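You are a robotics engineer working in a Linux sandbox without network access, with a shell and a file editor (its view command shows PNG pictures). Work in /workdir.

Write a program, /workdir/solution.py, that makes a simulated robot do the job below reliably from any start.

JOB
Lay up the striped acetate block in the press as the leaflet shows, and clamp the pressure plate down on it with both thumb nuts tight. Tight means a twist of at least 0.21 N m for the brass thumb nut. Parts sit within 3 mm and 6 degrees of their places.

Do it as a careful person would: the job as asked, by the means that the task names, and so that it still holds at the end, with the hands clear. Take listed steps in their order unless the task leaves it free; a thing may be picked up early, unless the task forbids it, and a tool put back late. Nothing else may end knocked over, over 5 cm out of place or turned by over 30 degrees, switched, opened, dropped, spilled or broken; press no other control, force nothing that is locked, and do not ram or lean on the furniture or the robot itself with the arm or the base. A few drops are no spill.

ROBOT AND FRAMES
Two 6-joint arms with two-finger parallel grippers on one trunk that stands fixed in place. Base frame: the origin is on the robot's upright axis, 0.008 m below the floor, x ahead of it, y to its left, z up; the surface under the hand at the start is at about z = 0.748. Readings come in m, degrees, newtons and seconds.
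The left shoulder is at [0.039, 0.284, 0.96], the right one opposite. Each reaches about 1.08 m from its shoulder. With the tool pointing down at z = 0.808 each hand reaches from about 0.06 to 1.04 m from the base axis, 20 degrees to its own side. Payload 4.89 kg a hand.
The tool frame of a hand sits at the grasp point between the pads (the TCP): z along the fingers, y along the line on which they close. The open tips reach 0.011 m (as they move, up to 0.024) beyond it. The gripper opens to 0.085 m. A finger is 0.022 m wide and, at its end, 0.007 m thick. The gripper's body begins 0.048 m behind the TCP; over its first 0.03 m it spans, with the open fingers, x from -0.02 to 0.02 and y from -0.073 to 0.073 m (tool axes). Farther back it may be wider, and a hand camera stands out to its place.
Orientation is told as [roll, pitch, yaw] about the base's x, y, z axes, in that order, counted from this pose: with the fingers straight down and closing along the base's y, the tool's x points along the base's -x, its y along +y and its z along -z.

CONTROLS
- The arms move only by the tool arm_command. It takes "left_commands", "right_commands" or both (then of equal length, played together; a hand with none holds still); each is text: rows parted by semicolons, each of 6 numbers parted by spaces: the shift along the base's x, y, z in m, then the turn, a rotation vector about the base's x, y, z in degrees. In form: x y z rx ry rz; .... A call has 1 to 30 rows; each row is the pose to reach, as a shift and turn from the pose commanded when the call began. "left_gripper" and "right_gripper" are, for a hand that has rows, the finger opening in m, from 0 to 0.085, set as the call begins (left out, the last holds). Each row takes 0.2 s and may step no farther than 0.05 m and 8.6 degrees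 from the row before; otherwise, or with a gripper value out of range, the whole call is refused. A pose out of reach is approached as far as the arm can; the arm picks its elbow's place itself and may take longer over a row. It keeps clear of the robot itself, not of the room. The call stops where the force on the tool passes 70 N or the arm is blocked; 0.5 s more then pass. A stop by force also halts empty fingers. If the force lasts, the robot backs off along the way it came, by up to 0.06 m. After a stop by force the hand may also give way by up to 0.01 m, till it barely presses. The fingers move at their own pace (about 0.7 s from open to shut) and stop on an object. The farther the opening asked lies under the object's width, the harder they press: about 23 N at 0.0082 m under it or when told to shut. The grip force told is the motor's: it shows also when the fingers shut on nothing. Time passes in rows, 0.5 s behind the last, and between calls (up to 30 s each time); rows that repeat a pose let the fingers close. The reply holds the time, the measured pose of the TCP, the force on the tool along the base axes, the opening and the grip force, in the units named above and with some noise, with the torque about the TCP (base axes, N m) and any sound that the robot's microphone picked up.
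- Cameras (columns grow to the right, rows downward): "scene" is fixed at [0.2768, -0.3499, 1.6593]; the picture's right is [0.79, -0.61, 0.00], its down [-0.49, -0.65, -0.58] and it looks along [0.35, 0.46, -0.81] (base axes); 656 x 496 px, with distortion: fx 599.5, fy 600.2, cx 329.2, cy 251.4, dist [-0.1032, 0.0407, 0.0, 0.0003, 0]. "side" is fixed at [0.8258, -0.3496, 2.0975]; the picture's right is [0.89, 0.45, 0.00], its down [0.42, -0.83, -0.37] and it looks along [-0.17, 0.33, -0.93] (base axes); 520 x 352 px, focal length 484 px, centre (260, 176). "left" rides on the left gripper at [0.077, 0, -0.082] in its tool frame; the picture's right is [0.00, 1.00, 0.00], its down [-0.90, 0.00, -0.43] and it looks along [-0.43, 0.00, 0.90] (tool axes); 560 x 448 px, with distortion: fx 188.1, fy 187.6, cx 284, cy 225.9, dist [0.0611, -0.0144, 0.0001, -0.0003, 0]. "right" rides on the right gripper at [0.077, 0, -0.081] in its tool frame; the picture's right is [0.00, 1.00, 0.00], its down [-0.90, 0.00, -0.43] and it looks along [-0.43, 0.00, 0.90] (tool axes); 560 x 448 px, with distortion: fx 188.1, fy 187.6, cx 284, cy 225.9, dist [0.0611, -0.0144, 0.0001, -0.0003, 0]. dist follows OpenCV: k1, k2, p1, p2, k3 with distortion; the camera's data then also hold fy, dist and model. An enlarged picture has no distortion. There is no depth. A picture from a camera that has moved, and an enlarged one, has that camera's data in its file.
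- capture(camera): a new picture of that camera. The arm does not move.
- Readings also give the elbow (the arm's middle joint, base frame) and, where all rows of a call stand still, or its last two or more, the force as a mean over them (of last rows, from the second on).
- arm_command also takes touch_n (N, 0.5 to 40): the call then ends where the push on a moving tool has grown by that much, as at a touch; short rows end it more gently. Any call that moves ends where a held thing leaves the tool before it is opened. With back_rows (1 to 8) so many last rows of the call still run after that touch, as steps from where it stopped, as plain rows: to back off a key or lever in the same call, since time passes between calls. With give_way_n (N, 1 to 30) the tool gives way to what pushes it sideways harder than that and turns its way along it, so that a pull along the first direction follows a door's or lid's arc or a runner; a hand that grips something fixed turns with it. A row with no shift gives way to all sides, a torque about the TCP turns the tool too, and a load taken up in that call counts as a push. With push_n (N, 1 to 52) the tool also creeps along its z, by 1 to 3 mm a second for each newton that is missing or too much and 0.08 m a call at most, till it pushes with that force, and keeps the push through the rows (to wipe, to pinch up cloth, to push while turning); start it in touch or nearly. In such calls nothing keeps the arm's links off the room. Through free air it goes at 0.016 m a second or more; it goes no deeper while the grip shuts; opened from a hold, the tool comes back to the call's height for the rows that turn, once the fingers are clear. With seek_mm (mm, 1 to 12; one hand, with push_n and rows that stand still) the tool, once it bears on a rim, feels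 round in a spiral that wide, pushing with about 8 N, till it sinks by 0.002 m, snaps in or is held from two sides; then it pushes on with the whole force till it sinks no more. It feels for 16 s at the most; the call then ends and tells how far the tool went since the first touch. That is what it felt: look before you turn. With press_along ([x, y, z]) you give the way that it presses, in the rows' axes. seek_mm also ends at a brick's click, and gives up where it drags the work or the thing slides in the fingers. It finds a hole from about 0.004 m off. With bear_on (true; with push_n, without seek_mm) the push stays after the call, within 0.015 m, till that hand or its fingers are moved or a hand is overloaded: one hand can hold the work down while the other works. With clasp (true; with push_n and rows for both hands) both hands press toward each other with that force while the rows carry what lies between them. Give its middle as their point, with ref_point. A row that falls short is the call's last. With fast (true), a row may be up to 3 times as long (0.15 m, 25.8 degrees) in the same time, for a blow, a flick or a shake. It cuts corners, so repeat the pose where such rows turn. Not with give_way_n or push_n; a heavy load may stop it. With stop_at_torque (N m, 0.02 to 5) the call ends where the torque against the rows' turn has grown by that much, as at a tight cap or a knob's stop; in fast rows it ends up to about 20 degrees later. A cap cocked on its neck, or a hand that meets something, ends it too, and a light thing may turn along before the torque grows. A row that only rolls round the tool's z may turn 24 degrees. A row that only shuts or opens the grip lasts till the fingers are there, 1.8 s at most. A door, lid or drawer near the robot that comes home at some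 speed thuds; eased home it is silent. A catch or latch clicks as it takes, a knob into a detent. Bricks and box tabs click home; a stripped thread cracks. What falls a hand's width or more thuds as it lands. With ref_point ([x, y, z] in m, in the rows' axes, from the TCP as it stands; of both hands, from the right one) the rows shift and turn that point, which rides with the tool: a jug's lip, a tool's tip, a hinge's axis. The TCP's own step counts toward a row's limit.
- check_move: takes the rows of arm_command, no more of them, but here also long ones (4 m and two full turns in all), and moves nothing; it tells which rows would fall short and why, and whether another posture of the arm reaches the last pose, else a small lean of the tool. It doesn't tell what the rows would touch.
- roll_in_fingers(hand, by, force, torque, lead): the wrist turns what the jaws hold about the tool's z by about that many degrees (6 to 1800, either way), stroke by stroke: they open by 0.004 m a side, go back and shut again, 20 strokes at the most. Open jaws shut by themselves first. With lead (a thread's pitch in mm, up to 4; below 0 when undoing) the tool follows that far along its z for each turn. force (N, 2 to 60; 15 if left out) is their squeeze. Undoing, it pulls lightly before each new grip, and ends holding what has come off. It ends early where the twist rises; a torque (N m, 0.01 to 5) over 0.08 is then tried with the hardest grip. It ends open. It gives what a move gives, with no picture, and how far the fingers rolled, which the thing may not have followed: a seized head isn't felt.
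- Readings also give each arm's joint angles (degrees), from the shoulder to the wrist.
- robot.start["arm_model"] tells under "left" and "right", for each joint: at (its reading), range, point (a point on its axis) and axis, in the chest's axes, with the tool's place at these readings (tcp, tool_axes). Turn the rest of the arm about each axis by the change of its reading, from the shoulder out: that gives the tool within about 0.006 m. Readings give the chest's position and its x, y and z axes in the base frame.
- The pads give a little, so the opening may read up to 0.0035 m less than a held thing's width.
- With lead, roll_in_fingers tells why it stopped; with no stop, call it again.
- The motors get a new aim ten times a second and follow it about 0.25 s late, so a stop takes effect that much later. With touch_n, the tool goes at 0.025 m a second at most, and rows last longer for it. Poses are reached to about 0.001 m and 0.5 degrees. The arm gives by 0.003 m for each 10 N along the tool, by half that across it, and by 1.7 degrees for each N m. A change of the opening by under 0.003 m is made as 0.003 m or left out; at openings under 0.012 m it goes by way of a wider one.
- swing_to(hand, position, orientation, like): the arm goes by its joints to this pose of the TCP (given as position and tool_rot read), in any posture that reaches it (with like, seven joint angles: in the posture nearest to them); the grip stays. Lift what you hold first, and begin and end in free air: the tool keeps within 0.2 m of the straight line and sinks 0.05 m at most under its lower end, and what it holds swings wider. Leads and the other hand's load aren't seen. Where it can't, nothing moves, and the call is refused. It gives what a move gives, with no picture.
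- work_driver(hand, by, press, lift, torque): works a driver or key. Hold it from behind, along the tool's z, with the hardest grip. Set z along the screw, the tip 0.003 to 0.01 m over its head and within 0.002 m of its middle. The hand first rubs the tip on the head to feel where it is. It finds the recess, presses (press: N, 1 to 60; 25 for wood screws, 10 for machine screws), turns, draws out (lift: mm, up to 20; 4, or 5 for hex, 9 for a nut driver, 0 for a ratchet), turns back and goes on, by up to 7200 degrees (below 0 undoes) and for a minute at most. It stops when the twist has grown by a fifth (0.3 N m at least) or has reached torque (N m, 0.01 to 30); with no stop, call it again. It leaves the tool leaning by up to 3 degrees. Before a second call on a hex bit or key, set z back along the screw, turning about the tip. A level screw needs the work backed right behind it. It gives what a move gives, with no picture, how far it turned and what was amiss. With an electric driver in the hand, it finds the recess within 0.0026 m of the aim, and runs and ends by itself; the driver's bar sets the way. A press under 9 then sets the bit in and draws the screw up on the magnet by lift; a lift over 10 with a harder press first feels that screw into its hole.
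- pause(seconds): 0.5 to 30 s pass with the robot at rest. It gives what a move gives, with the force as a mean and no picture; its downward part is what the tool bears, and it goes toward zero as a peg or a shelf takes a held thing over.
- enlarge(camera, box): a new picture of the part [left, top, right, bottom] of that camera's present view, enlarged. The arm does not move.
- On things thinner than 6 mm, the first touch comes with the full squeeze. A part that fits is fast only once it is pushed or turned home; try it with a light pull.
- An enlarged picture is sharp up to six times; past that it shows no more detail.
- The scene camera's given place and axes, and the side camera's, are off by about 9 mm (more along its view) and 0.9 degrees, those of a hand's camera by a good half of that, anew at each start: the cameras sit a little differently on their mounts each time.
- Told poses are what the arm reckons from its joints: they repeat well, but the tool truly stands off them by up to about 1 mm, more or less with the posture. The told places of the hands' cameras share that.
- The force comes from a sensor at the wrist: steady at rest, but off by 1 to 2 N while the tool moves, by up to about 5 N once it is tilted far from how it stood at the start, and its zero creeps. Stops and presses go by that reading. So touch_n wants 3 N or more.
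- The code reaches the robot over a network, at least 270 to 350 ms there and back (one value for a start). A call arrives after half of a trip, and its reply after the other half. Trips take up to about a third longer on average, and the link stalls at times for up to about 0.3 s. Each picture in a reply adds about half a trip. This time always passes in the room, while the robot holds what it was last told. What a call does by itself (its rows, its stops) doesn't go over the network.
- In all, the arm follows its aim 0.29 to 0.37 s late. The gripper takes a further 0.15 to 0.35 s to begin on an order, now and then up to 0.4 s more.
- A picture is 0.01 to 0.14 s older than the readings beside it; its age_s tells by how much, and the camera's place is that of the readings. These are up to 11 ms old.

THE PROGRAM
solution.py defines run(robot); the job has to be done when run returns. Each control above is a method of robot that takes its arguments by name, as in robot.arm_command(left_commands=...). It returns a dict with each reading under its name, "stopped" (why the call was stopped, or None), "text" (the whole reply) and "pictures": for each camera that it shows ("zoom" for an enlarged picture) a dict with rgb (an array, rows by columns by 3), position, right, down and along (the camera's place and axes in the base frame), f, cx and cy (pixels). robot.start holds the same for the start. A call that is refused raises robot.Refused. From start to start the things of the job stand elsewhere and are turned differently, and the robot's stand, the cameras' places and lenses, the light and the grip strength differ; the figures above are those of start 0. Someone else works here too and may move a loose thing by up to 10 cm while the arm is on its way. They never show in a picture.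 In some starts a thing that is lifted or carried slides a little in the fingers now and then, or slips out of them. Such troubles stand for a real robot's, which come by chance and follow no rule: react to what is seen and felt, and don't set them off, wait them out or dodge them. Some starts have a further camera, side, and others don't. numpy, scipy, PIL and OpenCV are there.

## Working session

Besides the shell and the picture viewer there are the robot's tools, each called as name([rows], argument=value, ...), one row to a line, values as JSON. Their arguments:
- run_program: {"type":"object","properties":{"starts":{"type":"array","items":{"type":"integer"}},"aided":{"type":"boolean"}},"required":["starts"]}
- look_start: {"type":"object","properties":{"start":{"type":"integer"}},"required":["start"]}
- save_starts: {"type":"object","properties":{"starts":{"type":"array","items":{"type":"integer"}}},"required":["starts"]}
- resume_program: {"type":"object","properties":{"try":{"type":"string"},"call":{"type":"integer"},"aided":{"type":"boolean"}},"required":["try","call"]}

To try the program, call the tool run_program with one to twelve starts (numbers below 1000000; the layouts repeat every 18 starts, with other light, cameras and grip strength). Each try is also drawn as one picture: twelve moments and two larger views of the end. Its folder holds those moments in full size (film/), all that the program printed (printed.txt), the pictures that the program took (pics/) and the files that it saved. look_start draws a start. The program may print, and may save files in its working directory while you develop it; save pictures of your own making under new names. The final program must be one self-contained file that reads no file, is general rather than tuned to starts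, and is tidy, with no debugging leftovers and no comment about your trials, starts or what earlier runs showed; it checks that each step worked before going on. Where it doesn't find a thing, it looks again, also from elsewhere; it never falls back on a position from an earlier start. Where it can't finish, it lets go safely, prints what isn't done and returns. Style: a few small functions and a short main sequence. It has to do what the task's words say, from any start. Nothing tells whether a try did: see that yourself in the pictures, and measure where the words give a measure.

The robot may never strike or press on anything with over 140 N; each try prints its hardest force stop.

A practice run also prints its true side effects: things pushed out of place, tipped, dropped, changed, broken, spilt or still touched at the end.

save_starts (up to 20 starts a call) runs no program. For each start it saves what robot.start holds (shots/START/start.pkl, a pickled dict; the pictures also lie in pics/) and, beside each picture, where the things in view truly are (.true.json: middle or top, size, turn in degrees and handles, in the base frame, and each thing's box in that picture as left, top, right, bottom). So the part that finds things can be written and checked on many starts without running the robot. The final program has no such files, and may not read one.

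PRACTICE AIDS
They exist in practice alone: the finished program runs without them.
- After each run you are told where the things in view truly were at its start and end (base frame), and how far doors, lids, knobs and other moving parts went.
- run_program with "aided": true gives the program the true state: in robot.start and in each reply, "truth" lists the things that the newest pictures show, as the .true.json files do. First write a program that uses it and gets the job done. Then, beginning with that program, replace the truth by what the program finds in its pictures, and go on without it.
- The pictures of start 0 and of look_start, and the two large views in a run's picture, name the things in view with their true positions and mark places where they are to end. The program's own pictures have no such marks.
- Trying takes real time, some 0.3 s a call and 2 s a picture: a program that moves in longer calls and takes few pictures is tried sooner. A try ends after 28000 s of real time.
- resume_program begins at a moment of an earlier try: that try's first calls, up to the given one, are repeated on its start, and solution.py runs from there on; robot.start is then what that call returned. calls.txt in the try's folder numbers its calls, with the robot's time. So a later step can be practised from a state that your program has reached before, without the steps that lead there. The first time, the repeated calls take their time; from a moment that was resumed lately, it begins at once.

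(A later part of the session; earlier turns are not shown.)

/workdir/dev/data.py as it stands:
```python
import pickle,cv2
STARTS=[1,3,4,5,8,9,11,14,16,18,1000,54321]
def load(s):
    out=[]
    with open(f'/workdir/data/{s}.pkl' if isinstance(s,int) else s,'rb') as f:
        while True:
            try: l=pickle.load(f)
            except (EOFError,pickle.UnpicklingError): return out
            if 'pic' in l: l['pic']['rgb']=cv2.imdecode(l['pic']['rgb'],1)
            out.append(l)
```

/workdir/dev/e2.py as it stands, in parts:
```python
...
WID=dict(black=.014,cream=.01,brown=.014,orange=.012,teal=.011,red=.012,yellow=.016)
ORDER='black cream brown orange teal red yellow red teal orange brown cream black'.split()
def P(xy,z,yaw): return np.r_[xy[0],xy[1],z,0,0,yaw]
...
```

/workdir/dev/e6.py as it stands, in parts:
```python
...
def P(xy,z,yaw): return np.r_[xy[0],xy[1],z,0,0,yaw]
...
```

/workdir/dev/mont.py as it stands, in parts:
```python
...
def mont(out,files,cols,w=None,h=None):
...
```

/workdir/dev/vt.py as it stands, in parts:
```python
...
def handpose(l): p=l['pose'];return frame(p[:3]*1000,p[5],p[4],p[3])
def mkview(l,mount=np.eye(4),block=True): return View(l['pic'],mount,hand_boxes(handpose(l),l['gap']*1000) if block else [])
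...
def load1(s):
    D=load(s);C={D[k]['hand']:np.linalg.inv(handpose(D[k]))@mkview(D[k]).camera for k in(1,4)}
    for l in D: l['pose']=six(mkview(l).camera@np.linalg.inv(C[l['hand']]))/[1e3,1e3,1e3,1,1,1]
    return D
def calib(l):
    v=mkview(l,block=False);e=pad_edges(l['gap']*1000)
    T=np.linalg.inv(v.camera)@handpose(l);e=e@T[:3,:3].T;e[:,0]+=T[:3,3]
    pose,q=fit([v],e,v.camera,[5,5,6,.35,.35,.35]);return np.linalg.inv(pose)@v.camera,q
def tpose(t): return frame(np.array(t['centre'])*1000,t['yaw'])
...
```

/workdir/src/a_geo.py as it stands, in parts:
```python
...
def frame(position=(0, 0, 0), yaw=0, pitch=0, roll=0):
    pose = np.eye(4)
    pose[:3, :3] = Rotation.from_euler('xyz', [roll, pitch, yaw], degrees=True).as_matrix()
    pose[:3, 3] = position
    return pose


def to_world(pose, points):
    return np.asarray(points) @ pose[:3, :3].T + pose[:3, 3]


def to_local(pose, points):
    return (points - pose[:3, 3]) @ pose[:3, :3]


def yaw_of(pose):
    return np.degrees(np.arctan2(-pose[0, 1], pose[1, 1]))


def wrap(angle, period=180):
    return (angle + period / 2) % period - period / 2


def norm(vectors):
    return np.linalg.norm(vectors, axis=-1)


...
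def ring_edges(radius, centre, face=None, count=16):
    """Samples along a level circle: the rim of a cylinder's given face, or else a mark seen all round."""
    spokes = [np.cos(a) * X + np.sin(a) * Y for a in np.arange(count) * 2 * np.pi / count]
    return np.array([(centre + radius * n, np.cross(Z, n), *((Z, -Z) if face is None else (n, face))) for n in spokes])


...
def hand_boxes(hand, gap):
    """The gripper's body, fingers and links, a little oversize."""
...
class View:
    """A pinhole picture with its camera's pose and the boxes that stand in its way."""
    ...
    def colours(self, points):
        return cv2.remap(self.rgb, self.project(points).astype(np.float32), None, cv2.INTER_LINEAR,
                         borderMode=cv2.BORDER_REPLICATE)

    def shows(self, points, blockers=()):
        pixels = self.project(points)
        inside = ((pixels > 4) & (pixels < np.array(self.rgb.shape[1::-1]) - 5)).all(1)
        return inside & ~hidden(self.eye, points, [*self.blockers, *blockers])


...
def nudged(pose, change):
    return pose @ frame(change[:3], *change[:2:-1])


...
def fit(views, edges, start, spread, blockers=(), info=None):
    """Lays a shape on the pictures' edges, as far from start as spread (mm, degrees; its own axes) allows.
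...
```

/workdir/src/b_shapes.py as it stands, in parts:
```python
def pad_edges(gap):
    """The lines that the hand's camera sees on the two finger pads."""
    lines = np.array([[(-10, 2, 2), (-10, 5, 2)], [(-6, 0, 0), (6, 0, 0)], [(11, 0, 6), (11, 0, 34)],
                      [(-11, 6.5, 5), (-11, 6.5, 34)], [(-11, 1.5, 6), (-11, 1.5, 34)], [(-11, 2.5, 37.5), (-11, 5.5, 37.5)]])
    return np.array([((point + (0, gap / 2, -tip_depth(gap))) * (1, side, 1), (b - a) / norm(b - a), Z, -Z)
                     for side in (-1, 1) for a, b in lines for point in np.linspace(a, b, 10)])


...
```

View /workdir/v/a.png

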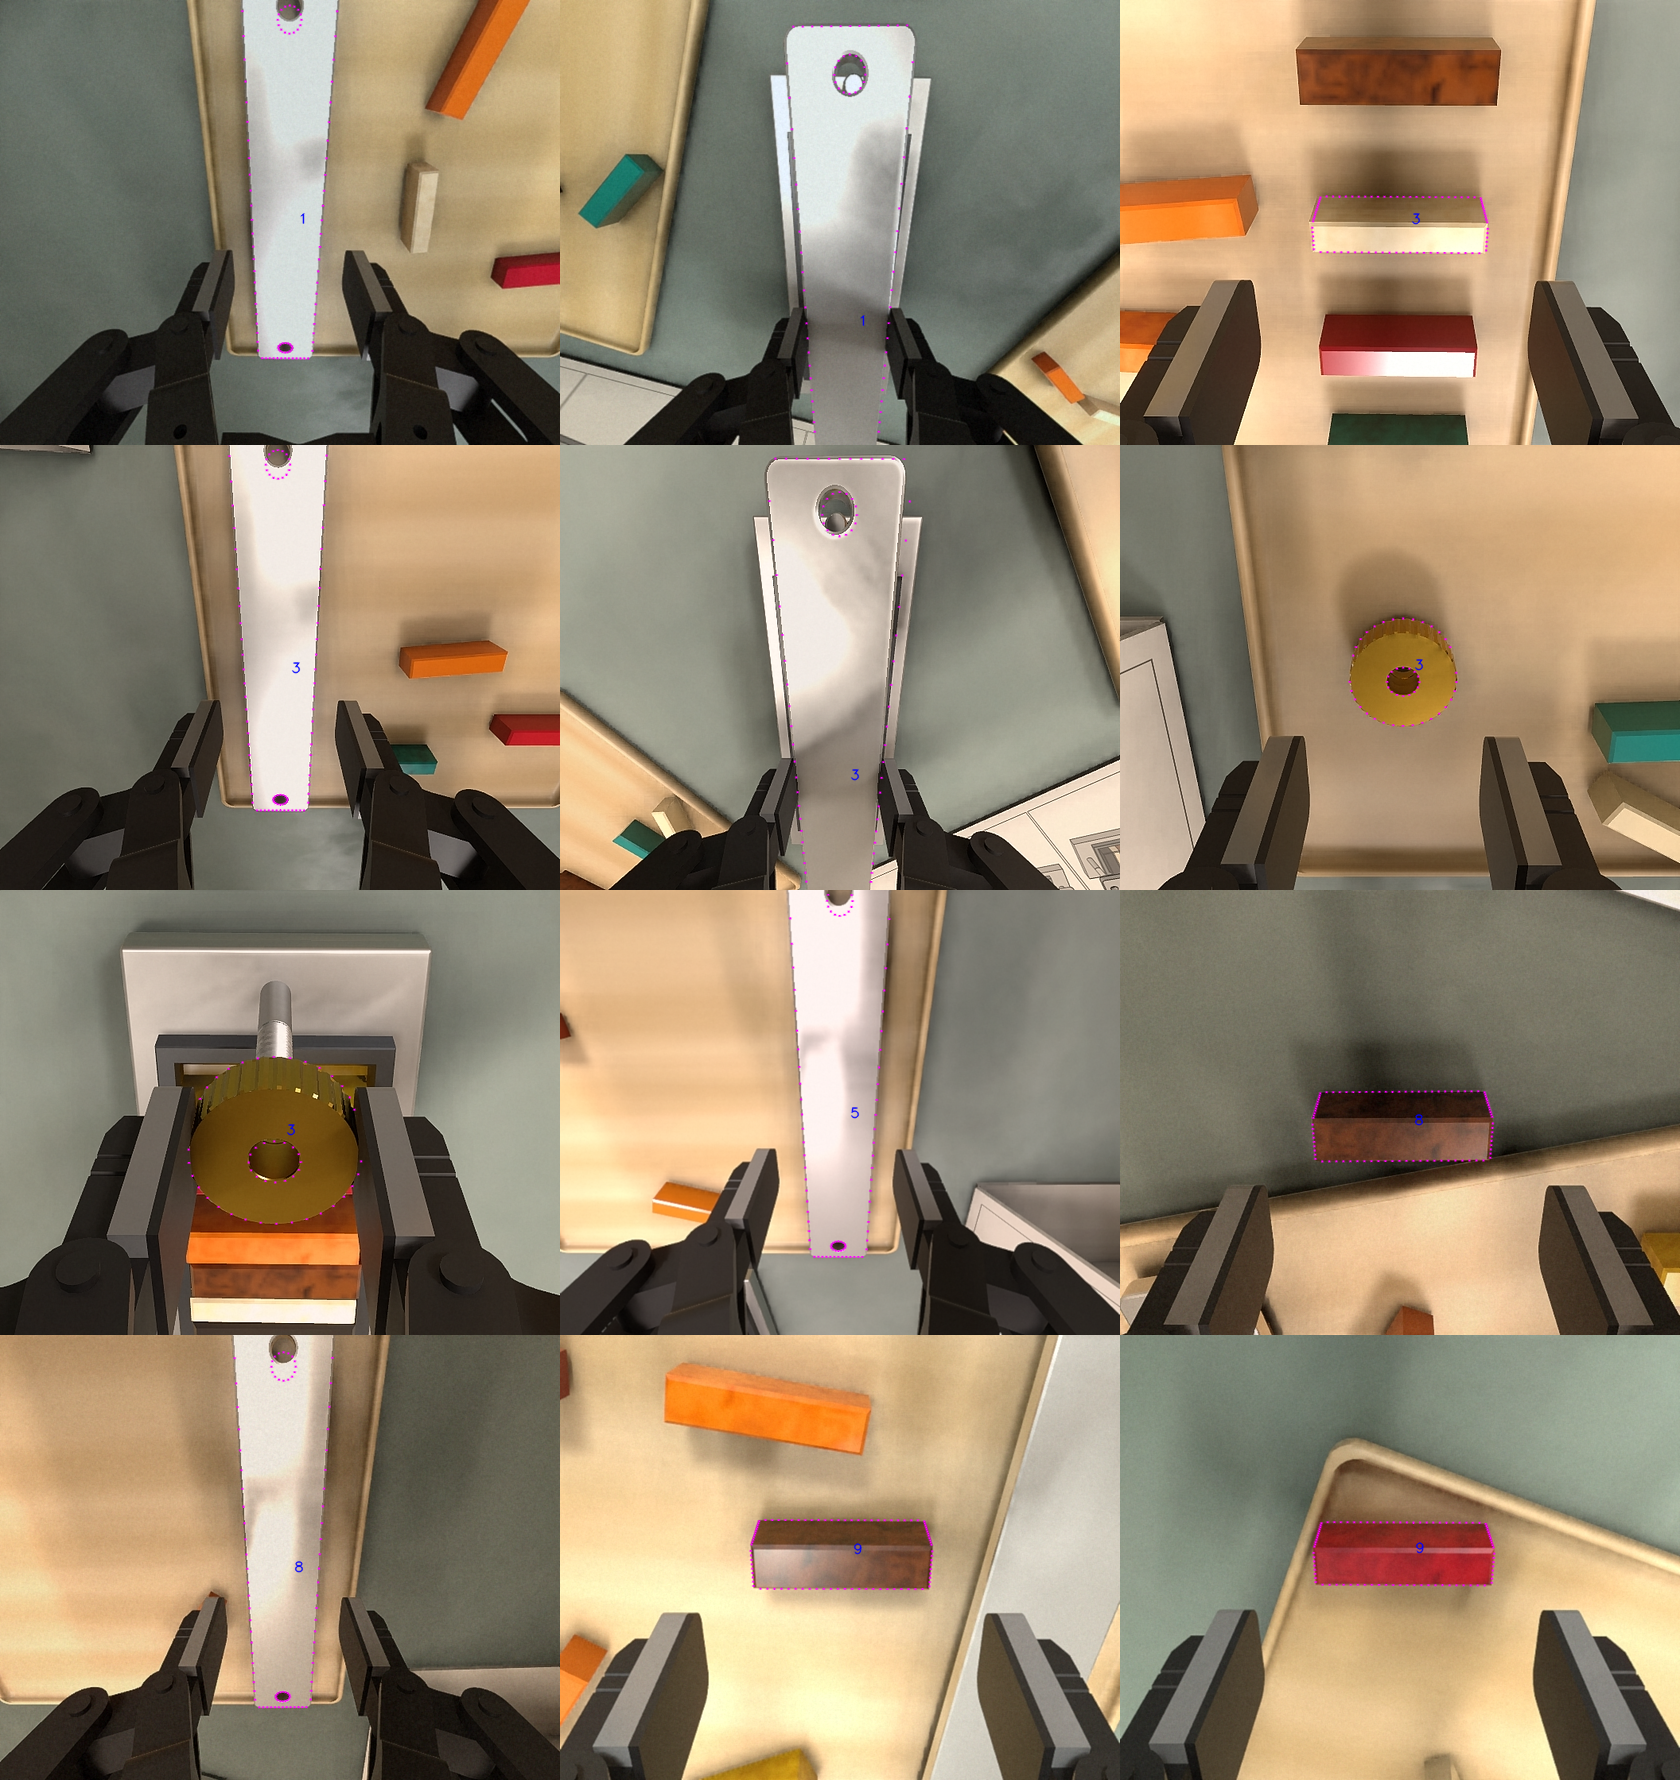

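```bash
cd /workdir && cat > /tmp/a.py <<'E'
exec(open('/workdir/dev/vt.py').read())
def ortho(v,P,x0,x1,y0,y1,z,px):
    xx,yy=np.meshgrid(np.arange(x0,x1,px),np.arange(y0,y1,px));return v.colours(to_world(P,np.dstack([xx,yy,xx*0+z])))
ims=[]
for s in STARTS:
    D=load1(s);m=calib(D[1])[0]
    for l in D[29:]:
        if l['tag']=='lost':continue
        kind,name=l['tag'].split(' ',1);H=handpose(l)
        T=[t for t in l['truth'] if t['name']==name]
        if not T or 'plate' not in name: continue
        t=T[0];P=tpose(t)
        if abs(wrap(t['yaw']-yaw_of(H),360))>90: P=P@frame(yaw=180)
        v=mkview(l,m)
        def e(x0,x1,y0,y1,ax):
            o=ortho(v,P,x0,x1,y0,y1,4,.05).mean(ax);g=norm(gaussian_filter1d(o,5,axis=0,order=1));return (y0 if ax else x0)+g.argmax()*.05
        print(s,kind,np.array([e(-80,-60,16,24,1)-e(-80,-60,-24,-16,1),e(-100.5,-99.5,3.5,8,1)-e(-100.5,-99.5,-8,-3.5,1),e(-116,-108,-8,8,0),e(-108,-102,-1,1,0),e(-98,-92,-1,1,0),e(108,116,-8,8,0)]),t['size'])
        if kind=='held' and s in(1,3,11): ims.append(cv2.resize(v.rgb[:130,215:365,::-1].astype(np.uint8),None,fx=3.5,fy=3.5,interpolation=cv2.INTER_CUBIC))
    for l in D[29:]:
        if s in(11,14,54321) and l['tag'].startswith('held '+{11:'red',14:'cream',54321:'orange'}.get(s,'')):
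            ims.append(cv2.resize(l['pic']['rgb'][165:335,110:280,::-1],None,fx=3,fy=3,interpolation=cv2.INTER_CUBIC))
mont('v/a.png',ims,3)
E
python /tmp/a.py
```

```text
1 pre [  38.1    11.15 -114.4  -106.1   -95.05  110.35] [0.224, 0.04, 0.008]
1 held [  41.35   11.4  -111.25 -104.95  -94.4   109.45] [0.224, 0.04, 0.008]
3 pre [  37.85   11.65 -115.15 -104.25  -94.6   109.5 ] [0.224, 0.04, 0.008]
3 held [  39.45   10.45 -110.85 -105.35  -94.3   111.8 ] [0.224, 0.04, 0.008]
5 pre [  39.1    10.85 -113.4  -103.85  -95.4   110.95] [0.224, 0.04, 0.008]
5 held [  41.75   11.4  -111.85 -104.95  -95.15  111.6 ] [0.224, 0.04, 0.008]
8 pre [  38.55   11.5  -109.9  -103.2   -94.85  113.85] [0.224, 0.04, 0.008]
8 held [  44.6    10.65 -111.05 -102.35  -94.2   110.65] [0.224, 0.04, 0.008]
9 pre [  38.25   10.05 -114.85 -102.85  -96.75  108.8 ] [0.224, 0.04, 0.008]
9 held [  40.8    10.45 -110.6  -104.35  -96.7   108.8 ] [0.224, 0.04, 0.008]
11 pre [  38.4    11.1  -111.6  -104.75  -95.    110.85] [0.224, 0.04, 0.008]
11 held [  41.35    9.85 -111.1  -103.15  -95.55  112.95] [0.224, 0.04, 0.008]
14 pre [  38.1    10.7  -111.7  -106.45  -94.5   110.5 ] [0.224, 0.04, 0.008]
16 pre [  38.     11.   -108.7  -104.65  -95.2   109.8 ] [0.224, 0.04, 0.008]
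16 held [  41.8    10.65 -111.3  -105.7   -94.8   114.9 ] [0.224, 0.04, 0.008]
18 pre [  38.3    11.   -112.05 -102.5   -95.95  110.2 ] [0.224, 0.04, 0.008]
18 held [  42.2    10.4  -110.45 -104.15  -93.85  114.8 ] [0.224, 0.04, 0.008]
1000 pre [  38.1    10.15 -108.65 -105.75  -93.95  112.35] [0.224, 0.04, 0.008]
1000 held [  41.25    9.8  -110.3  -104.05  -94.25  113.4 ] [0.224, 0.04, 0.008]
54321 pre [  38.3    10.35 -110.45 -102.5   -95.75  110.3 ] [0.224, 0.04, 0.008]
54321 held [  42.6     9.85 -110.55 -104.35  -97.65  114.35] [0.224, 0.04, 0.008]
```

View /workdir/v/a.png

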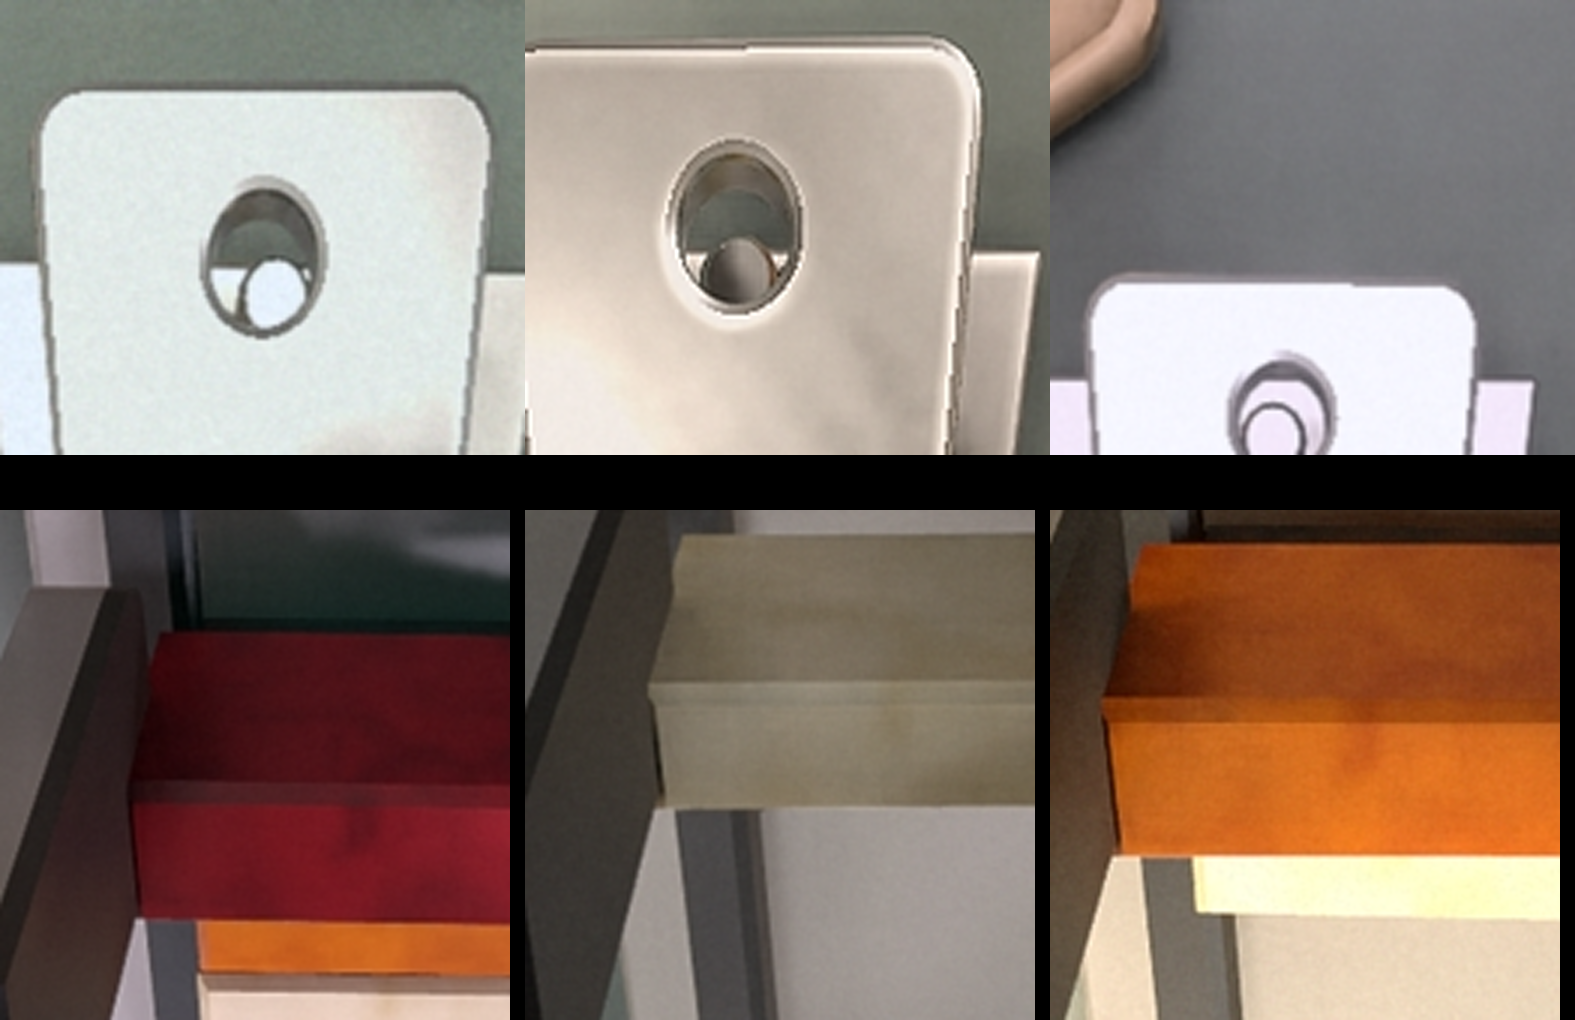

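```bash
cd /workdir && cat > /tmp/a.py <<'E'
exec(open('/workdir/dev/vt.py').read())
rows=[]
for s in STARTS:
    D=load1(s);m={'left':calib(D[1])[0],'right':calib(D[4])[0]};T=pickle.load(open(f'data/{s}.truth','rb'))
    for l in D[6:]:
        if not(l['tag']=='tile' or l['tag'].startswith('pre ')): continue
        v=mkview(l,m[l['hand']])
        for t in l['truth']:
            if 'bar' not in t['name'] or t['tilt']>5: continue
            P=tpose(t);w=t['size'][0]*1000
            g=np.array([(x,y,9) for x in np.linspace(-2.5,2.5,4) for y in np.linspace(-20,20,15)]);p=to_world(P,g)
            if not v.shows(p).all(): continue
            c=np.median(v.colours(p[None])[0],0);d=P[:3,3]-v.eye;ang=np.degrees(np.arctan2(norm(d[:2]),-d[2]))
            ring=to_world(P,ring_edges(40,(0,0,-9),count=40)[:,0]);bg=np.median(v.colours(ring[None])[0],0)
            rows.append((s,l['tag'][:3],l['hand'],t['name'].split()[0],ang,c,bg,d))
pickle.dump(rows,open('/tmp/rows.pkl','wb'))
im=np.full((7*130,1500,3),128,np.uint8)
for k,n in enumerate('black cream brown orange teal red yellow'.split()):
    for r in rows:
        if r[3]==n:
            x=int(r[4]*15)+(760 if r[1]=='pre' else 0);y=k*130+STARTS.index(r[0])*10;im[y:y+10,x:x+14]=r[5][::-1]
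cv2.imwrite('v/a.png',im)
E
python /tmp/a.py
```

```text
(no output)
```

View /workdir/v/a.png

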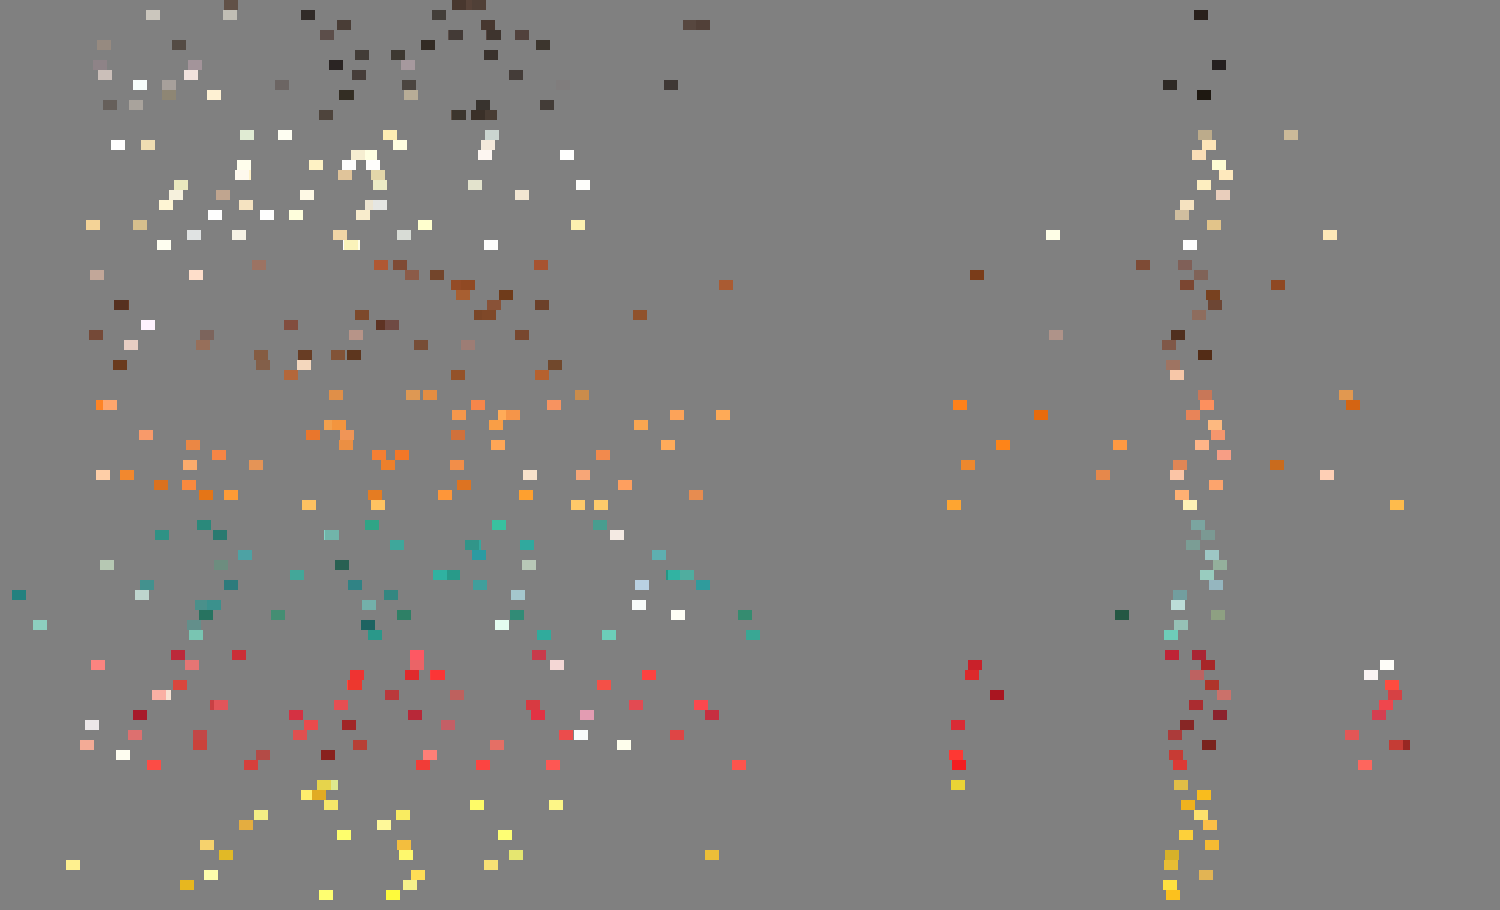

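```bash
cd /workdir && python - <<'E'
s=open('/tmp/a.py').read()
a=s.index("            g=np.array");b=s.index("            ring=")
s=s[:a]+'''            e=to_local(P,v.eye);k=int(abs(e[1])>abs(e[0]));h=np.array([w/2,25,9])
            g=np.array([(np.sign(e[k])*AXES[k]+u*AXES[1-k]+z*Z)*h for u in np.linspace(-.6,.6,9) for z in np.linspace(-.2,.5,5)]);p=to_world(P,g)
            if not v.shows(p).all(): continue
            c=np.median(v.colours(p[None])[0],0);d=e;ang=np.degrees(np.arcsin((abs(e[k])-h[k])/norm(e)))
            if ang<0 or any(norm(tpose(o)[:3,3]-P[:3,3])<25 for o in l['truth'] if o is not t): continue
'''+s[b:]
open('/tmp/a.py','w').write(s)
E
python /tmp/a.py; python - <<'E'
import pickle,numpy as np
np.set_printoptions(precision=2,suppress=True,linewidth=200)
rows=pickle.load(open('/tmp/rows.pkl','rb'))
f=lambda c:np.array([np.log((c[0]+10)/(c[1]+10)),np.log((c[1]+25)/(c[2]+25)),np.log(max(c)+10)])
for kind in('til','pre'):
  for n in 'black cream brown orange teal red yellow'.split():
    F=np.array([f(r[5]) for r in rows if r[3]==n and r[4]>12 and r[1]==kind]);print(kind,n,len(F),np.median([r[5] for r in rows if r[3]==n and r[4]>12 and r[1]==kind],0),F.mean(0),F.std(0),F.min(0),F.max(0))
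E
```

```text
til black 64 [84.79 65.74 41.41] [0.23 0.29 4.55] [0.07 0.07 0.27] [-0.02  0.06  3.65] [0.34 0.41 5.03]
til cream 81 [182.08 144.92 101.47] [0.18 0.28 5.23] [0.05 0.06 0.24] [0.07 0.16 4.3 ] [0.28 0.45 5.58]
til brown 68 [91.48 57.07 30.74] [0.39 0.36 4.59] [0.08 0.08 0.29] [0.17 0.18 3.9 ] [0.56 0.51 5.14]
til orange 68 [153.09  77.9   27.49] [0.62 0.61 5.08] [0.07 0.12 0.24] [0.49 0.4  4.55] [0.8  1.02 5.52]
til teal 66 [66.23 87.43 62.67] [-0.24  0.2   4.54] [0.22 0.07 0.19] [-0.99  0.06  4.09] [0.1  0.34 4.96]
til red 73 [130.12  53.52  35.46] [0.79 0.24 4.95] [0.19 0.1  0.21] [0.37 0.01 4.6 ] [1.14 0.42 5.45]
til yellow 46 [173.76 123.69  32.65] [0.28 0.88 5.17] [0.05 0.12 0.24] [0.17 0.73 4.63] [0.38 1.32 5.56]
pre black 6 [39.02 26.61 16.77] [0.21 0.23 3.92] [0.1  0.09 0.39] [0.   0.07 3.34] [0.32 0.3  4.39]
pre cream 17 [155.99 127.51  92.17] [0.19 0.28 5.11] [0.04 0.06 0.16] [0.12 0.19 4.83] [0.28 0.4  5.43]
pre brown 13 [75.96 44.4  22.7 ] [0.44 0.35 4.43] [0.07 0.09 0.3 ] [0.32 0.22 3.9 ] [0.56 0.5  4.88]
pre orange 38 [158.06  79.7   27.97] [0.61 0.67 5.14] [0.07 0.16 0.24] [0.47 0.39 4.7 ] [0.76 1.14 5.58]
pre teal 24 [62.31 80.45 60.58] [-0.23  0.2   4.53] [0.2  0.08 0.22] [-0.61  0.04  4.2 ] [0.05 0.35 5.03]
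pre red 36 [118.54  38.65  26.82] [0.91 0.23 4.86] [0.2  0.1  0.25] [0.49 0.02 4.2 ] [1.2  0.4  5.38]
pre yellow 18 [167.27 122.1   26.79] [0.29 1.07 5.2 ] [0.05 0.17 0.21] [0.17 0.77 4.89] [0.35 1.39 5.54]
```

View /workdir/v/a.png

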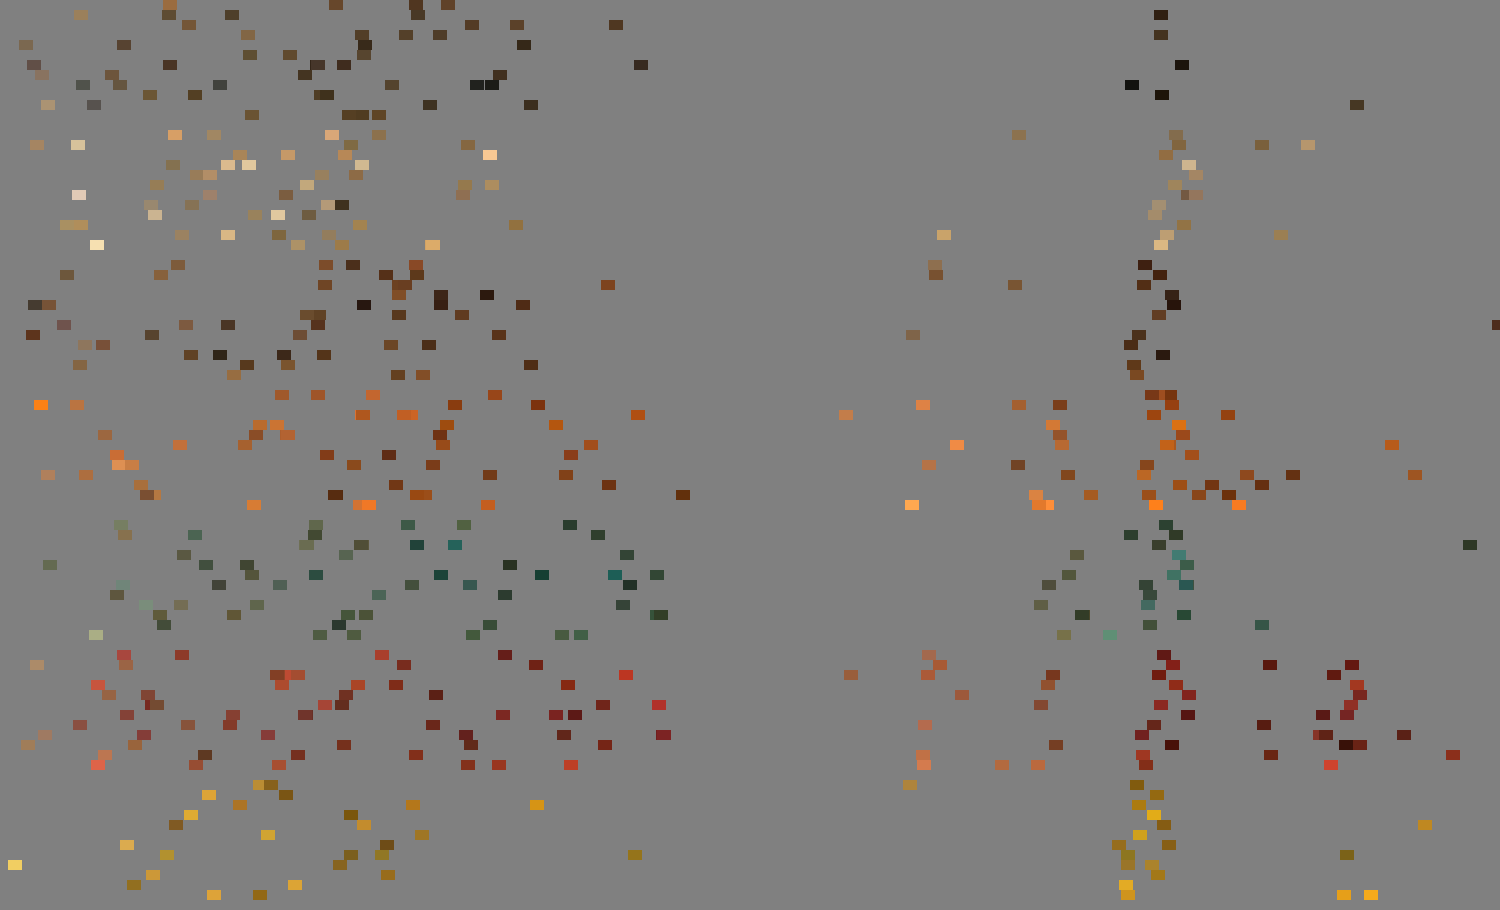

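```bash
cd /workdir && python - <<'E'
import pickle,numpy as np
S=pickle.load(open('shots/0/start.pkl','rb'))
print(S.keys())
for h in('left','right'):
    m=S['arm_model'][h];print(h,m)
for i in range(18):
    S=pickle.load(open(f'shots/{i}/start.pkl','rb'));print(i,S['left_position'],S['left_tool_rot'],S['right_position'],S['right_tool_rot'],S['left_joint angles'][-1],S['right_joint angles'][-1],S['chest position'])
E
python dev/t2.py
```

```text
dict_keys(['stopped', 'text', 't', 'left_position', 'left_tool_rot', 'left_wrist_force', 'left_ft_torque', 'left_finger_gap', 'left_gripper_force', 'left_joint angles', 'left_elbow', 'right_position', 'right_tool_rot', 'right_wrist_force', 'right_ft_torque', 'right_finger_gap', 'right_gripper_force', 'right_joint angles', 'right_elbow', 'chest position', 'chest axes', 'pictures', 'arm_model'])
left {'at': [8.82, -0.23, 0.0, 99.94, 99.69, 89.99, 8.8], 'range': [[-170.0, 170.0], [-95.0, 112.0], [0.0, 0.0], [2.0, 164.0], [-66.0, 273.0], [-170.0, 170.0], [-175.0, 175.0]], 'point': [[0.06, 0.42, 0.0], [0.0388, 0.2836, 0.0], [0.0388, 0.2836, 0.0], [0.0572, 0.4133, 0.425], [0.4391, 0.3541, 0.3589], [0.4196, 0.2286, 0.3589], [0.5183, 0.2132, 0.2588]], 'axis': [[0.0, 0.0, -1.0], [0.1534, 0.9882, 0.0], [0.0, 0.0, 0.0], [0.1534, 0.9882, 0.0], [-0.1534, -0.9882, 0.0], [0.9882, -0.1534, -0.0004], [0.0004, 0.0001, 1.0]], 'slides': [False, False, False, False, False, False, False], 'tcp': [0.5183, 0.2132, 0.1168], 'tool_axes': [[-1.0, 0.0004, 0.0004], [0.0004, 1.0, -0.0001], [-0.0004, -0.0001, -1.0]]}
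right {'at': [-2.84, 17.41, 0.0, 92.13, 109.36, 89.88, -2.75], 'range': [[-170.0, 170.0], [-95.0, 112.0], [0.0, 0.0], [2.0, 164.0], [-66.0, 273.0], [-170.0, 170.0], [-175.0, 175.0]], 'point': [[0.06, -0.42, 0.0], [0.0668, -0.2822, 0.0], [0.0668, -0.2822, 0.0], [0.1873, -0.4193, 0.4055], [0.5563, -0.4376, 0.2744], [0.5626, -0.3108, 0.2744], [0.6622, -0.3155, 0.1741]], 'axis': [[0.0, 0.0, 1.0], [0.0495, 0.9988, 0.0], [0.0, 0.0, 0.0], [0.0495, 0.9988, 0.0], [-0.0495, -0.9988, 0.0], [-0.9988, 0.0495, 0.0032], [-0.0031, 0.0023, -1.0]], 'slides': [False, False, False, False, False, False, False], 'tcp': [0.6617, -0.3152, 0.0321], 'tool_axes': [[-1.0, 0.0016, 0.0031], [0.0016, 1.0, 0.0023], [-0.0031, 0.0023, -1.0]]}
0 [0.5184, 0.2128, 1.0767] [0.0, 0.0, -0.1] [0.6617, -0.3154, 0.992] [0.1, 0.2, -0.1] 8.8 -2.7 [0.0, 0.0, 0.9599]
1 [0.5369, 0.1601, 1.061] [0.0, 0.0, 0.0] [0.6256, -0.2514, 0.9918] [0.0, 0.0, 0.0] 14.3 3.5 [0.0001, 0.0001, 0.9601]
2 [0.5576, 0.0589, 1.0431] [0.0, 0.0, 0.1] [0.4896, -0.4418, 0.9945] [0.0, 0.1, 0.0] 23.5 -21.0 [0.0001, -0.0, 0.96]
3 [0.6369, 0.1595, 1.0563] [0.1, 0.0, -0.1] [0.5805, -0.2633, 1.0191] [0.0, -0.1, 0.0] 12.0 2.5 [0.0, 0.0, 0.96]
4 [0.5498, 0.1082, 1.0774] [0.0, 0.0, -0.1] [0.6723, -0.436, 1.0907] [0.1, 0.1, 0.1] 19.1 -14.2 [0.0, -0.0, 0.9598]
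5 [0.5063, 0.24, 1.0362] [0.0, 0.0, 0.0] [0.6472, -0.2707, 0.9975] [0.0, 0.0, 0.0] 5.8 1.5 [0.0001, 0.0, 0.96]
6 [0.6572, 0.1897, 1.0537] [0.0, 0.0, -0.1] [0.6885, -0.3769, 1.0383] [0.0, 0.0, 0.0] 8.9 -8.4 [-0.0001, 0.0001, 0.96]
7 [0.7022, 0.2541, 1.0107] [0.0, 0.0, 0.0] [0.7086, -0.3661, 0.998] [0.0, 0.0, -0.1] 2.8 -7.0 [-0.0, -0.0001, 0.9599]
8 [0.5958, 0.174, 1.0783] [-0.1, -0.1, -0.1] [0.6034, -0.3693, 1.0999] [-0.2, 0.0, 0.1] 11.5 -8.8 [-0.0001, 0.0001, 0.9601]
9 [0.5906, 0.3218, 1.0605] [0.0, 0.0, 0.1] [0.687, -0.2969, 1.0599] [0.0, 0.0, -0.1] -3.8 -0.9 [-0.0, 0.0001, 0.9599]
10 [0.5528, 0.0925, 1.0233] [0.0, 0.0, 0.0] [0.6467, -0.3482, 1.0654] [0.0, -0.1, -0.1] 20.5 -6.1 [-0.0001, 0.0001, 0.96]
11 [0.7214, 0.3205, 0.9733] [0.0, 0.0, 0.0] [0.5753, -0.2296, 0.9903] [0.0, -0.1, 0.0] -3.0 6.2 [-0.0001, -0.0001, 0.9599]
12 [0.5336, 0.1712, 1.0812] [0.0, 0.0, 0.0] [0.6666, -0.3124, 0.9925] [0.0, 0.0, 0.0] 13.2 -2.4 [-0.0001, 0.0001, 0.9599]
13 [0.578, 0.1717, 1.0679] [0.0, 0.0, 0.0] [0.6254, -0.3176, 1.0052] [0.0, 0.0, 0.0] 12.1 -3.2 [0.0001, 0.0, 0.9601]
14 [0.6047, 0.1011, 1.0123] [0.0, 0.0, 0.0] [0.6585, -0.3674, 1.0665] [0.0, -0.1, 0.0] 18.1 -7.9 [0.0, -0.0, 0.9598]
15 [0.6, 0.2196, 1.06] [0.0, 0.0, 0.0] [0.6822, -0.3562, 0.9784] [0.1, 0.1, 0.1] 6.9 -6.6 [0.0001, -0.0002, 0.9601]
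16 [0.594, 0.2838, 1.0371] [0.0, 0.1, 0.0] [0.6696, -0.3109, 1.0295] [0.0, 0.0, 0.0] 0.3 -2.3 [-0.0001, 0.0, 0.96]
17 [0.5405, 0.1483, 0.9917] [0.0, 0.0, 0.0] [0.6487, -0.3275, 1.0596] [0.0, -0.1, 0.0] 15.4 -4.1 [-0.0001, -0.0, 0.9599]
0 studs 0.519/0.757 0.713/0.862 plate 0.681/1.106 nut 0.857/0.810 [(9, -4), (12, -1), (15, 2)] [0.0, 0.005, 0.015]
1 studs 0.752/0.796 0.876/0.994 plate 0.822/1.139 nut 0.996/0.893 [(0, 0), (13, 0), (13, 8)] [0.0, 0.005, 0.015]
2 studs 0.861/0.885 0.781/0.685 plate 0.799/0.996 nut 1.014/0.730 [(12, 6), (16, 15), (17, 17)] [0.0, 0.005, 0.015]
3 studs 0.797/0.840 0.603/0.806 plate 0.702/1.070 nut 0.877/0.755 [(6, 3), (7, 4), (7, 6)] [0.0, 0.005, 0.015]
4 studs 0.950/0.889 0.755/0.756 plate 0.918/1.084 nut 1.103/0.852 [(8, 8), (9, 7), (13, 4)] [0.0, 0.005, 0.015]
5 studs 0.823/0.879 0.726/0.978 plate 0.807/1.172 nut 0.998/0.939 [(6, -1), (6, 4), (16, 9)] [0.0, 0.005, 0.015]
6 studs 0.743/0.937 0.914/0.945 plate 0.821/1.146 nut 1.001/0.885 [(12, -1), (13, 8), (14, 13)] [0.0, 0.005, 0.015]
7 studs 0.763/0.727 0.668/0.854 plate 0.748/1.046 nut 0.935/0.759 [(14, 9), (17, 16), (18, 10)] [0.0, 0.005, 0.015]
8 studs 0.595/0.725 0.794/0.806 plate 0.703/1.019 nut 0.924/0.747 [(9, -1), (14, 1), (15, 1)] [0.0, 0.005, 0.015]
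9 studs 0.879/1.073 0.717/0.885 plate 0.805/1.198 nut 0.967/0.951 [(1, 1), (3, 2), (9, 6)] [0.0, 0.005, 0.015]
10 studs 0.746/0.832 0.636/0.640 plate 0.757/1.041 nut 0.935/0.735 [(7, 5), (14, 1), (15, 2)] [0.0, 0.005, 0.015]
11 studs 0.655/0.741 0.657/0.927 plate 0.734/1.135 nut 0.901/0.846 [(12, 4), (17, 17), (17, 17)] [0.0, 0.005, 0.015]
12 studs 0.859/1.014 0.686/0.838 plate 0.851/1.182 nut 1.022/0.933 [(13, 11), (17, 17), (17, 17)] [0.0, 0.005, 0.015]
13 studs 0.877/0.976 0.679/0.892 plate 0.869/1.203 nut 1.014/0.939 [(13, 5), (18, 6), (18, 11)] [0.0, 0.005, 0.015]
14 studs 0.634/0.722 0.831/0.827 plate 0.740/1.044 nut 0.920/0.742 [(10, 6), (15, 2), (16, 16)] [0.0, 0.005, 0.015]
15 studs 0.739/0.831 0.851/1.031 plate 0.815/1.173 nut 1.000/0.938 [(5, 5), (6, 6), (10, 5)] [0.0, 0.005, 0.015]
16 studs 0.774/0.954 0.577/0.837 plate 0.699/1.092 nut 0.880/0.794 [(11, 9), (15, 14), (17, 9)] [0.0, 0.005, 0.015]
17 studs 0.691/0.780 0.881/0.925 plate 0.831/1.144 nut 0.995/0.877 [(16, 13), (18, 17), (18, 17)] [0.0, 0.005, 0.015]
```

```bash
cd /workdir && cat > src/d_arm.py <<'E'


class Trouble(Exception):
    """A step did not work out."""


def angles_of(pose):
    return Rotation.from_matrix(pose[:3, :3]).as_euler('xyz', degrees=True)


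class Arm:
    """One arm. Its hand frame has z up and y along the jaws; the camera rides on the -x side."""

    def __init__(self, robot, name):
        self.robot, self.name = robot, name
        self.side = 1 if name == 'left' else -1
        self.pivot = (np.add(robot.start['arm_model'][name]['point'][0], robot.start['chest position'])) * 1000
        self.mount = np.eye(4)
        self.read(robot.start)
        self.aim = self.hand
        self.lens = robot.start['pictures'][name]
        self.camera = np.linalg.inv(self.hand) @ View(self.lens, self.mount, []).camera

    def read(self, reply):
        self.hand = frame(np.array(reply[self.name + '_position']) * 1000, *reply[self.name + '_tool_rot'][::-1])
        self.gap = reply[self.name + '_finger_gap'] * 1000
        self.reply = reply
        return reply['stopped']

    def move(self, *poses, gap=None, step=45, turn=7.5, **options):
        """Goes through the poses in straight lines; returns why it was stopped, if it was."""
        corners = [np.r_[pose[:3, 3], angles_of(pose)] for pose in (self.aim, *poses)]
        path = [nudged(np.eye(4), point) for a, b in zip(corners, corners[1:])
                for point in np.linspace(a, b, int(max(norm((b - a)[:3]) / step, norm((b - a)[3:]) / turn)) + 2)[1:]]
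        if gap is not None:
            options[self.name + '_gripper'] = gap / 1000
        for first in range(0, len(path), 30):
            rows = [np.r_[(pose - self.aim)[:3, 3] / 1000,
                          Rotation.from_matrix(pose[:3, :3] @ self.aim[:3, :3].T).as_rotvec(degrees=True)]
                    for pose in path[first:first + 30]]
            options[self.name + '_commands'] = ';'.join(' '.join(f'{v:.5f}' for v in row) for row in rows)
            stopped = self.read(self.robot.arm_command(**options))
            self.aim = self.hand if stopped else path[first + len(rows) - 1]
            if stopped:
                return stopped

    def grip(self, gap):
        self.move(self.aim, gap=gap)

    def settle(self):
        self.read(self.robot.pause(seconds=0.5))
        self.aim = self.hand

    def look(self, points):
        """An enlarged picture that takes in the points."""
        local = to_local(self.hand @ self.camera @ self.mount, points)
        flat = (local[:, :2] / local[:, 2:].clip(1)).clip(-1.4, 1.4)
        square, (k1, k2) = norm(flat)[:, None] ** 2, self.lens['dist'][:2]
        pixels = flat * (1 + k1 * square + k2 * square ** 2) * self.lens['f'] + (self.lens['cx'], self.lens['cy'])
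        whole = np.array(self.lens['rgb'].shape[1::-1])
        half = whole / 2 * np.clip(max(np.ptp(pixels, axis=0) / whole), 0.2, 1)
        middle = np.clip((pixels.min(0) + pixels.max(0)) / 2, half, whole - half)
        reply = self.robot.enlarge(camera=self.name, box=[int(v) for v in np.r_[middle - half, middle + half]])
        self.read(reply)
        return View(reply['pictures']['zoom'], self.mount, hand_boxes(self.hand, self.gap))

    def calibrate(self):
        """Finds how the camera sits on its mount from where it sees the finger pads."""
        self.grip(50)
        self.settle()
        view = self.look(corners_of(self.hand, (30, 76, 44)))
        view.blockers = []
        to_camera = np.linalg.inv(view.camera) @ self.hand
        edges = pad_edges(self.gap) @ to_camera[:3, :3].T
        edges[:, 0] += to_camera[:3, 3]
        seen, share = fit([view], edges, view.camera, (5, 5, 6, 0.35, 0.35, 0.35))
        self.mount = self.mount @ np.linalg.inv(seen) @ view.camera
        return share
E
cat >> src/a_geo.py <<'E'


def corners_of(pose, size):
    return to_world(pose, np.array(list(itertools.product((-0.5, 0.5), repeat=3))) * size)
E
cat > dev/e7.py <<'E'

import sys,pickle
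def run(robot):
    sys.stdout=open('out.txt','w',buffering=1);np.set_printoptions(precision=2,suppress=True,linewidth=200)
    L,R=Arm(robot,'left'),Arm(robot,'right')
    pickle.dump(robot.start['truth'],open('truth0.pkl','wb'))
    def log(A,tag,**k):
        p=A.reply['pictures']['zoom']
        with open('log.pkl','ab') as f: pickle.dump(dict(tag=tag,hand=A.name,pose=np.r_[A.hand[:3,3]/1000,angles_of(A.hand)],gap=A.gap/1000,mount=A.mount,pic={**p,'rgb':cv2.imencode('.png',p['rgb'])[1]},truth=A.reply.get('truth'),**k),f)
    for A in (R,L):
        print(A.move(frame((360,290*A.side,1120))),A.calibrate(),A.mount[:3,3]);log(A,'fing')
    for A,ys in ((R,[-220]),(L,[400,90])):
        for dx,y,pitch in ((560,ys[0],-22),(770,ys[0]-A.side*(60 if A is R else 150),0),(640,ys[0]-A.side*(250 if A is R else 330),-14)):
            T=frame((dx,y,1030,),0,pitch);print(A.move(T,gap=85),(A.hand-T)[:3,3],end=' ');A.settle();print((A.hand-T)[:3,3],angles_of(A.hand),end=' ')
            for c in itertools.product((640,870),ys):
                v=A.look(corners_of(frame((*c,750)),(300,380,0)));log(A,'tile',centre=c)
            print((A.hand-T)[:3,3],(np.linalg.inv(A.hand)@v.camera@np.linalg.inv(A.mount))[:3,3],A.camera[:3,3])
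        A.move(frame((360,290*A.side,1120)))
E
cat src/*.py dev/e7.py > solution.py
```

```text
(no output)
```

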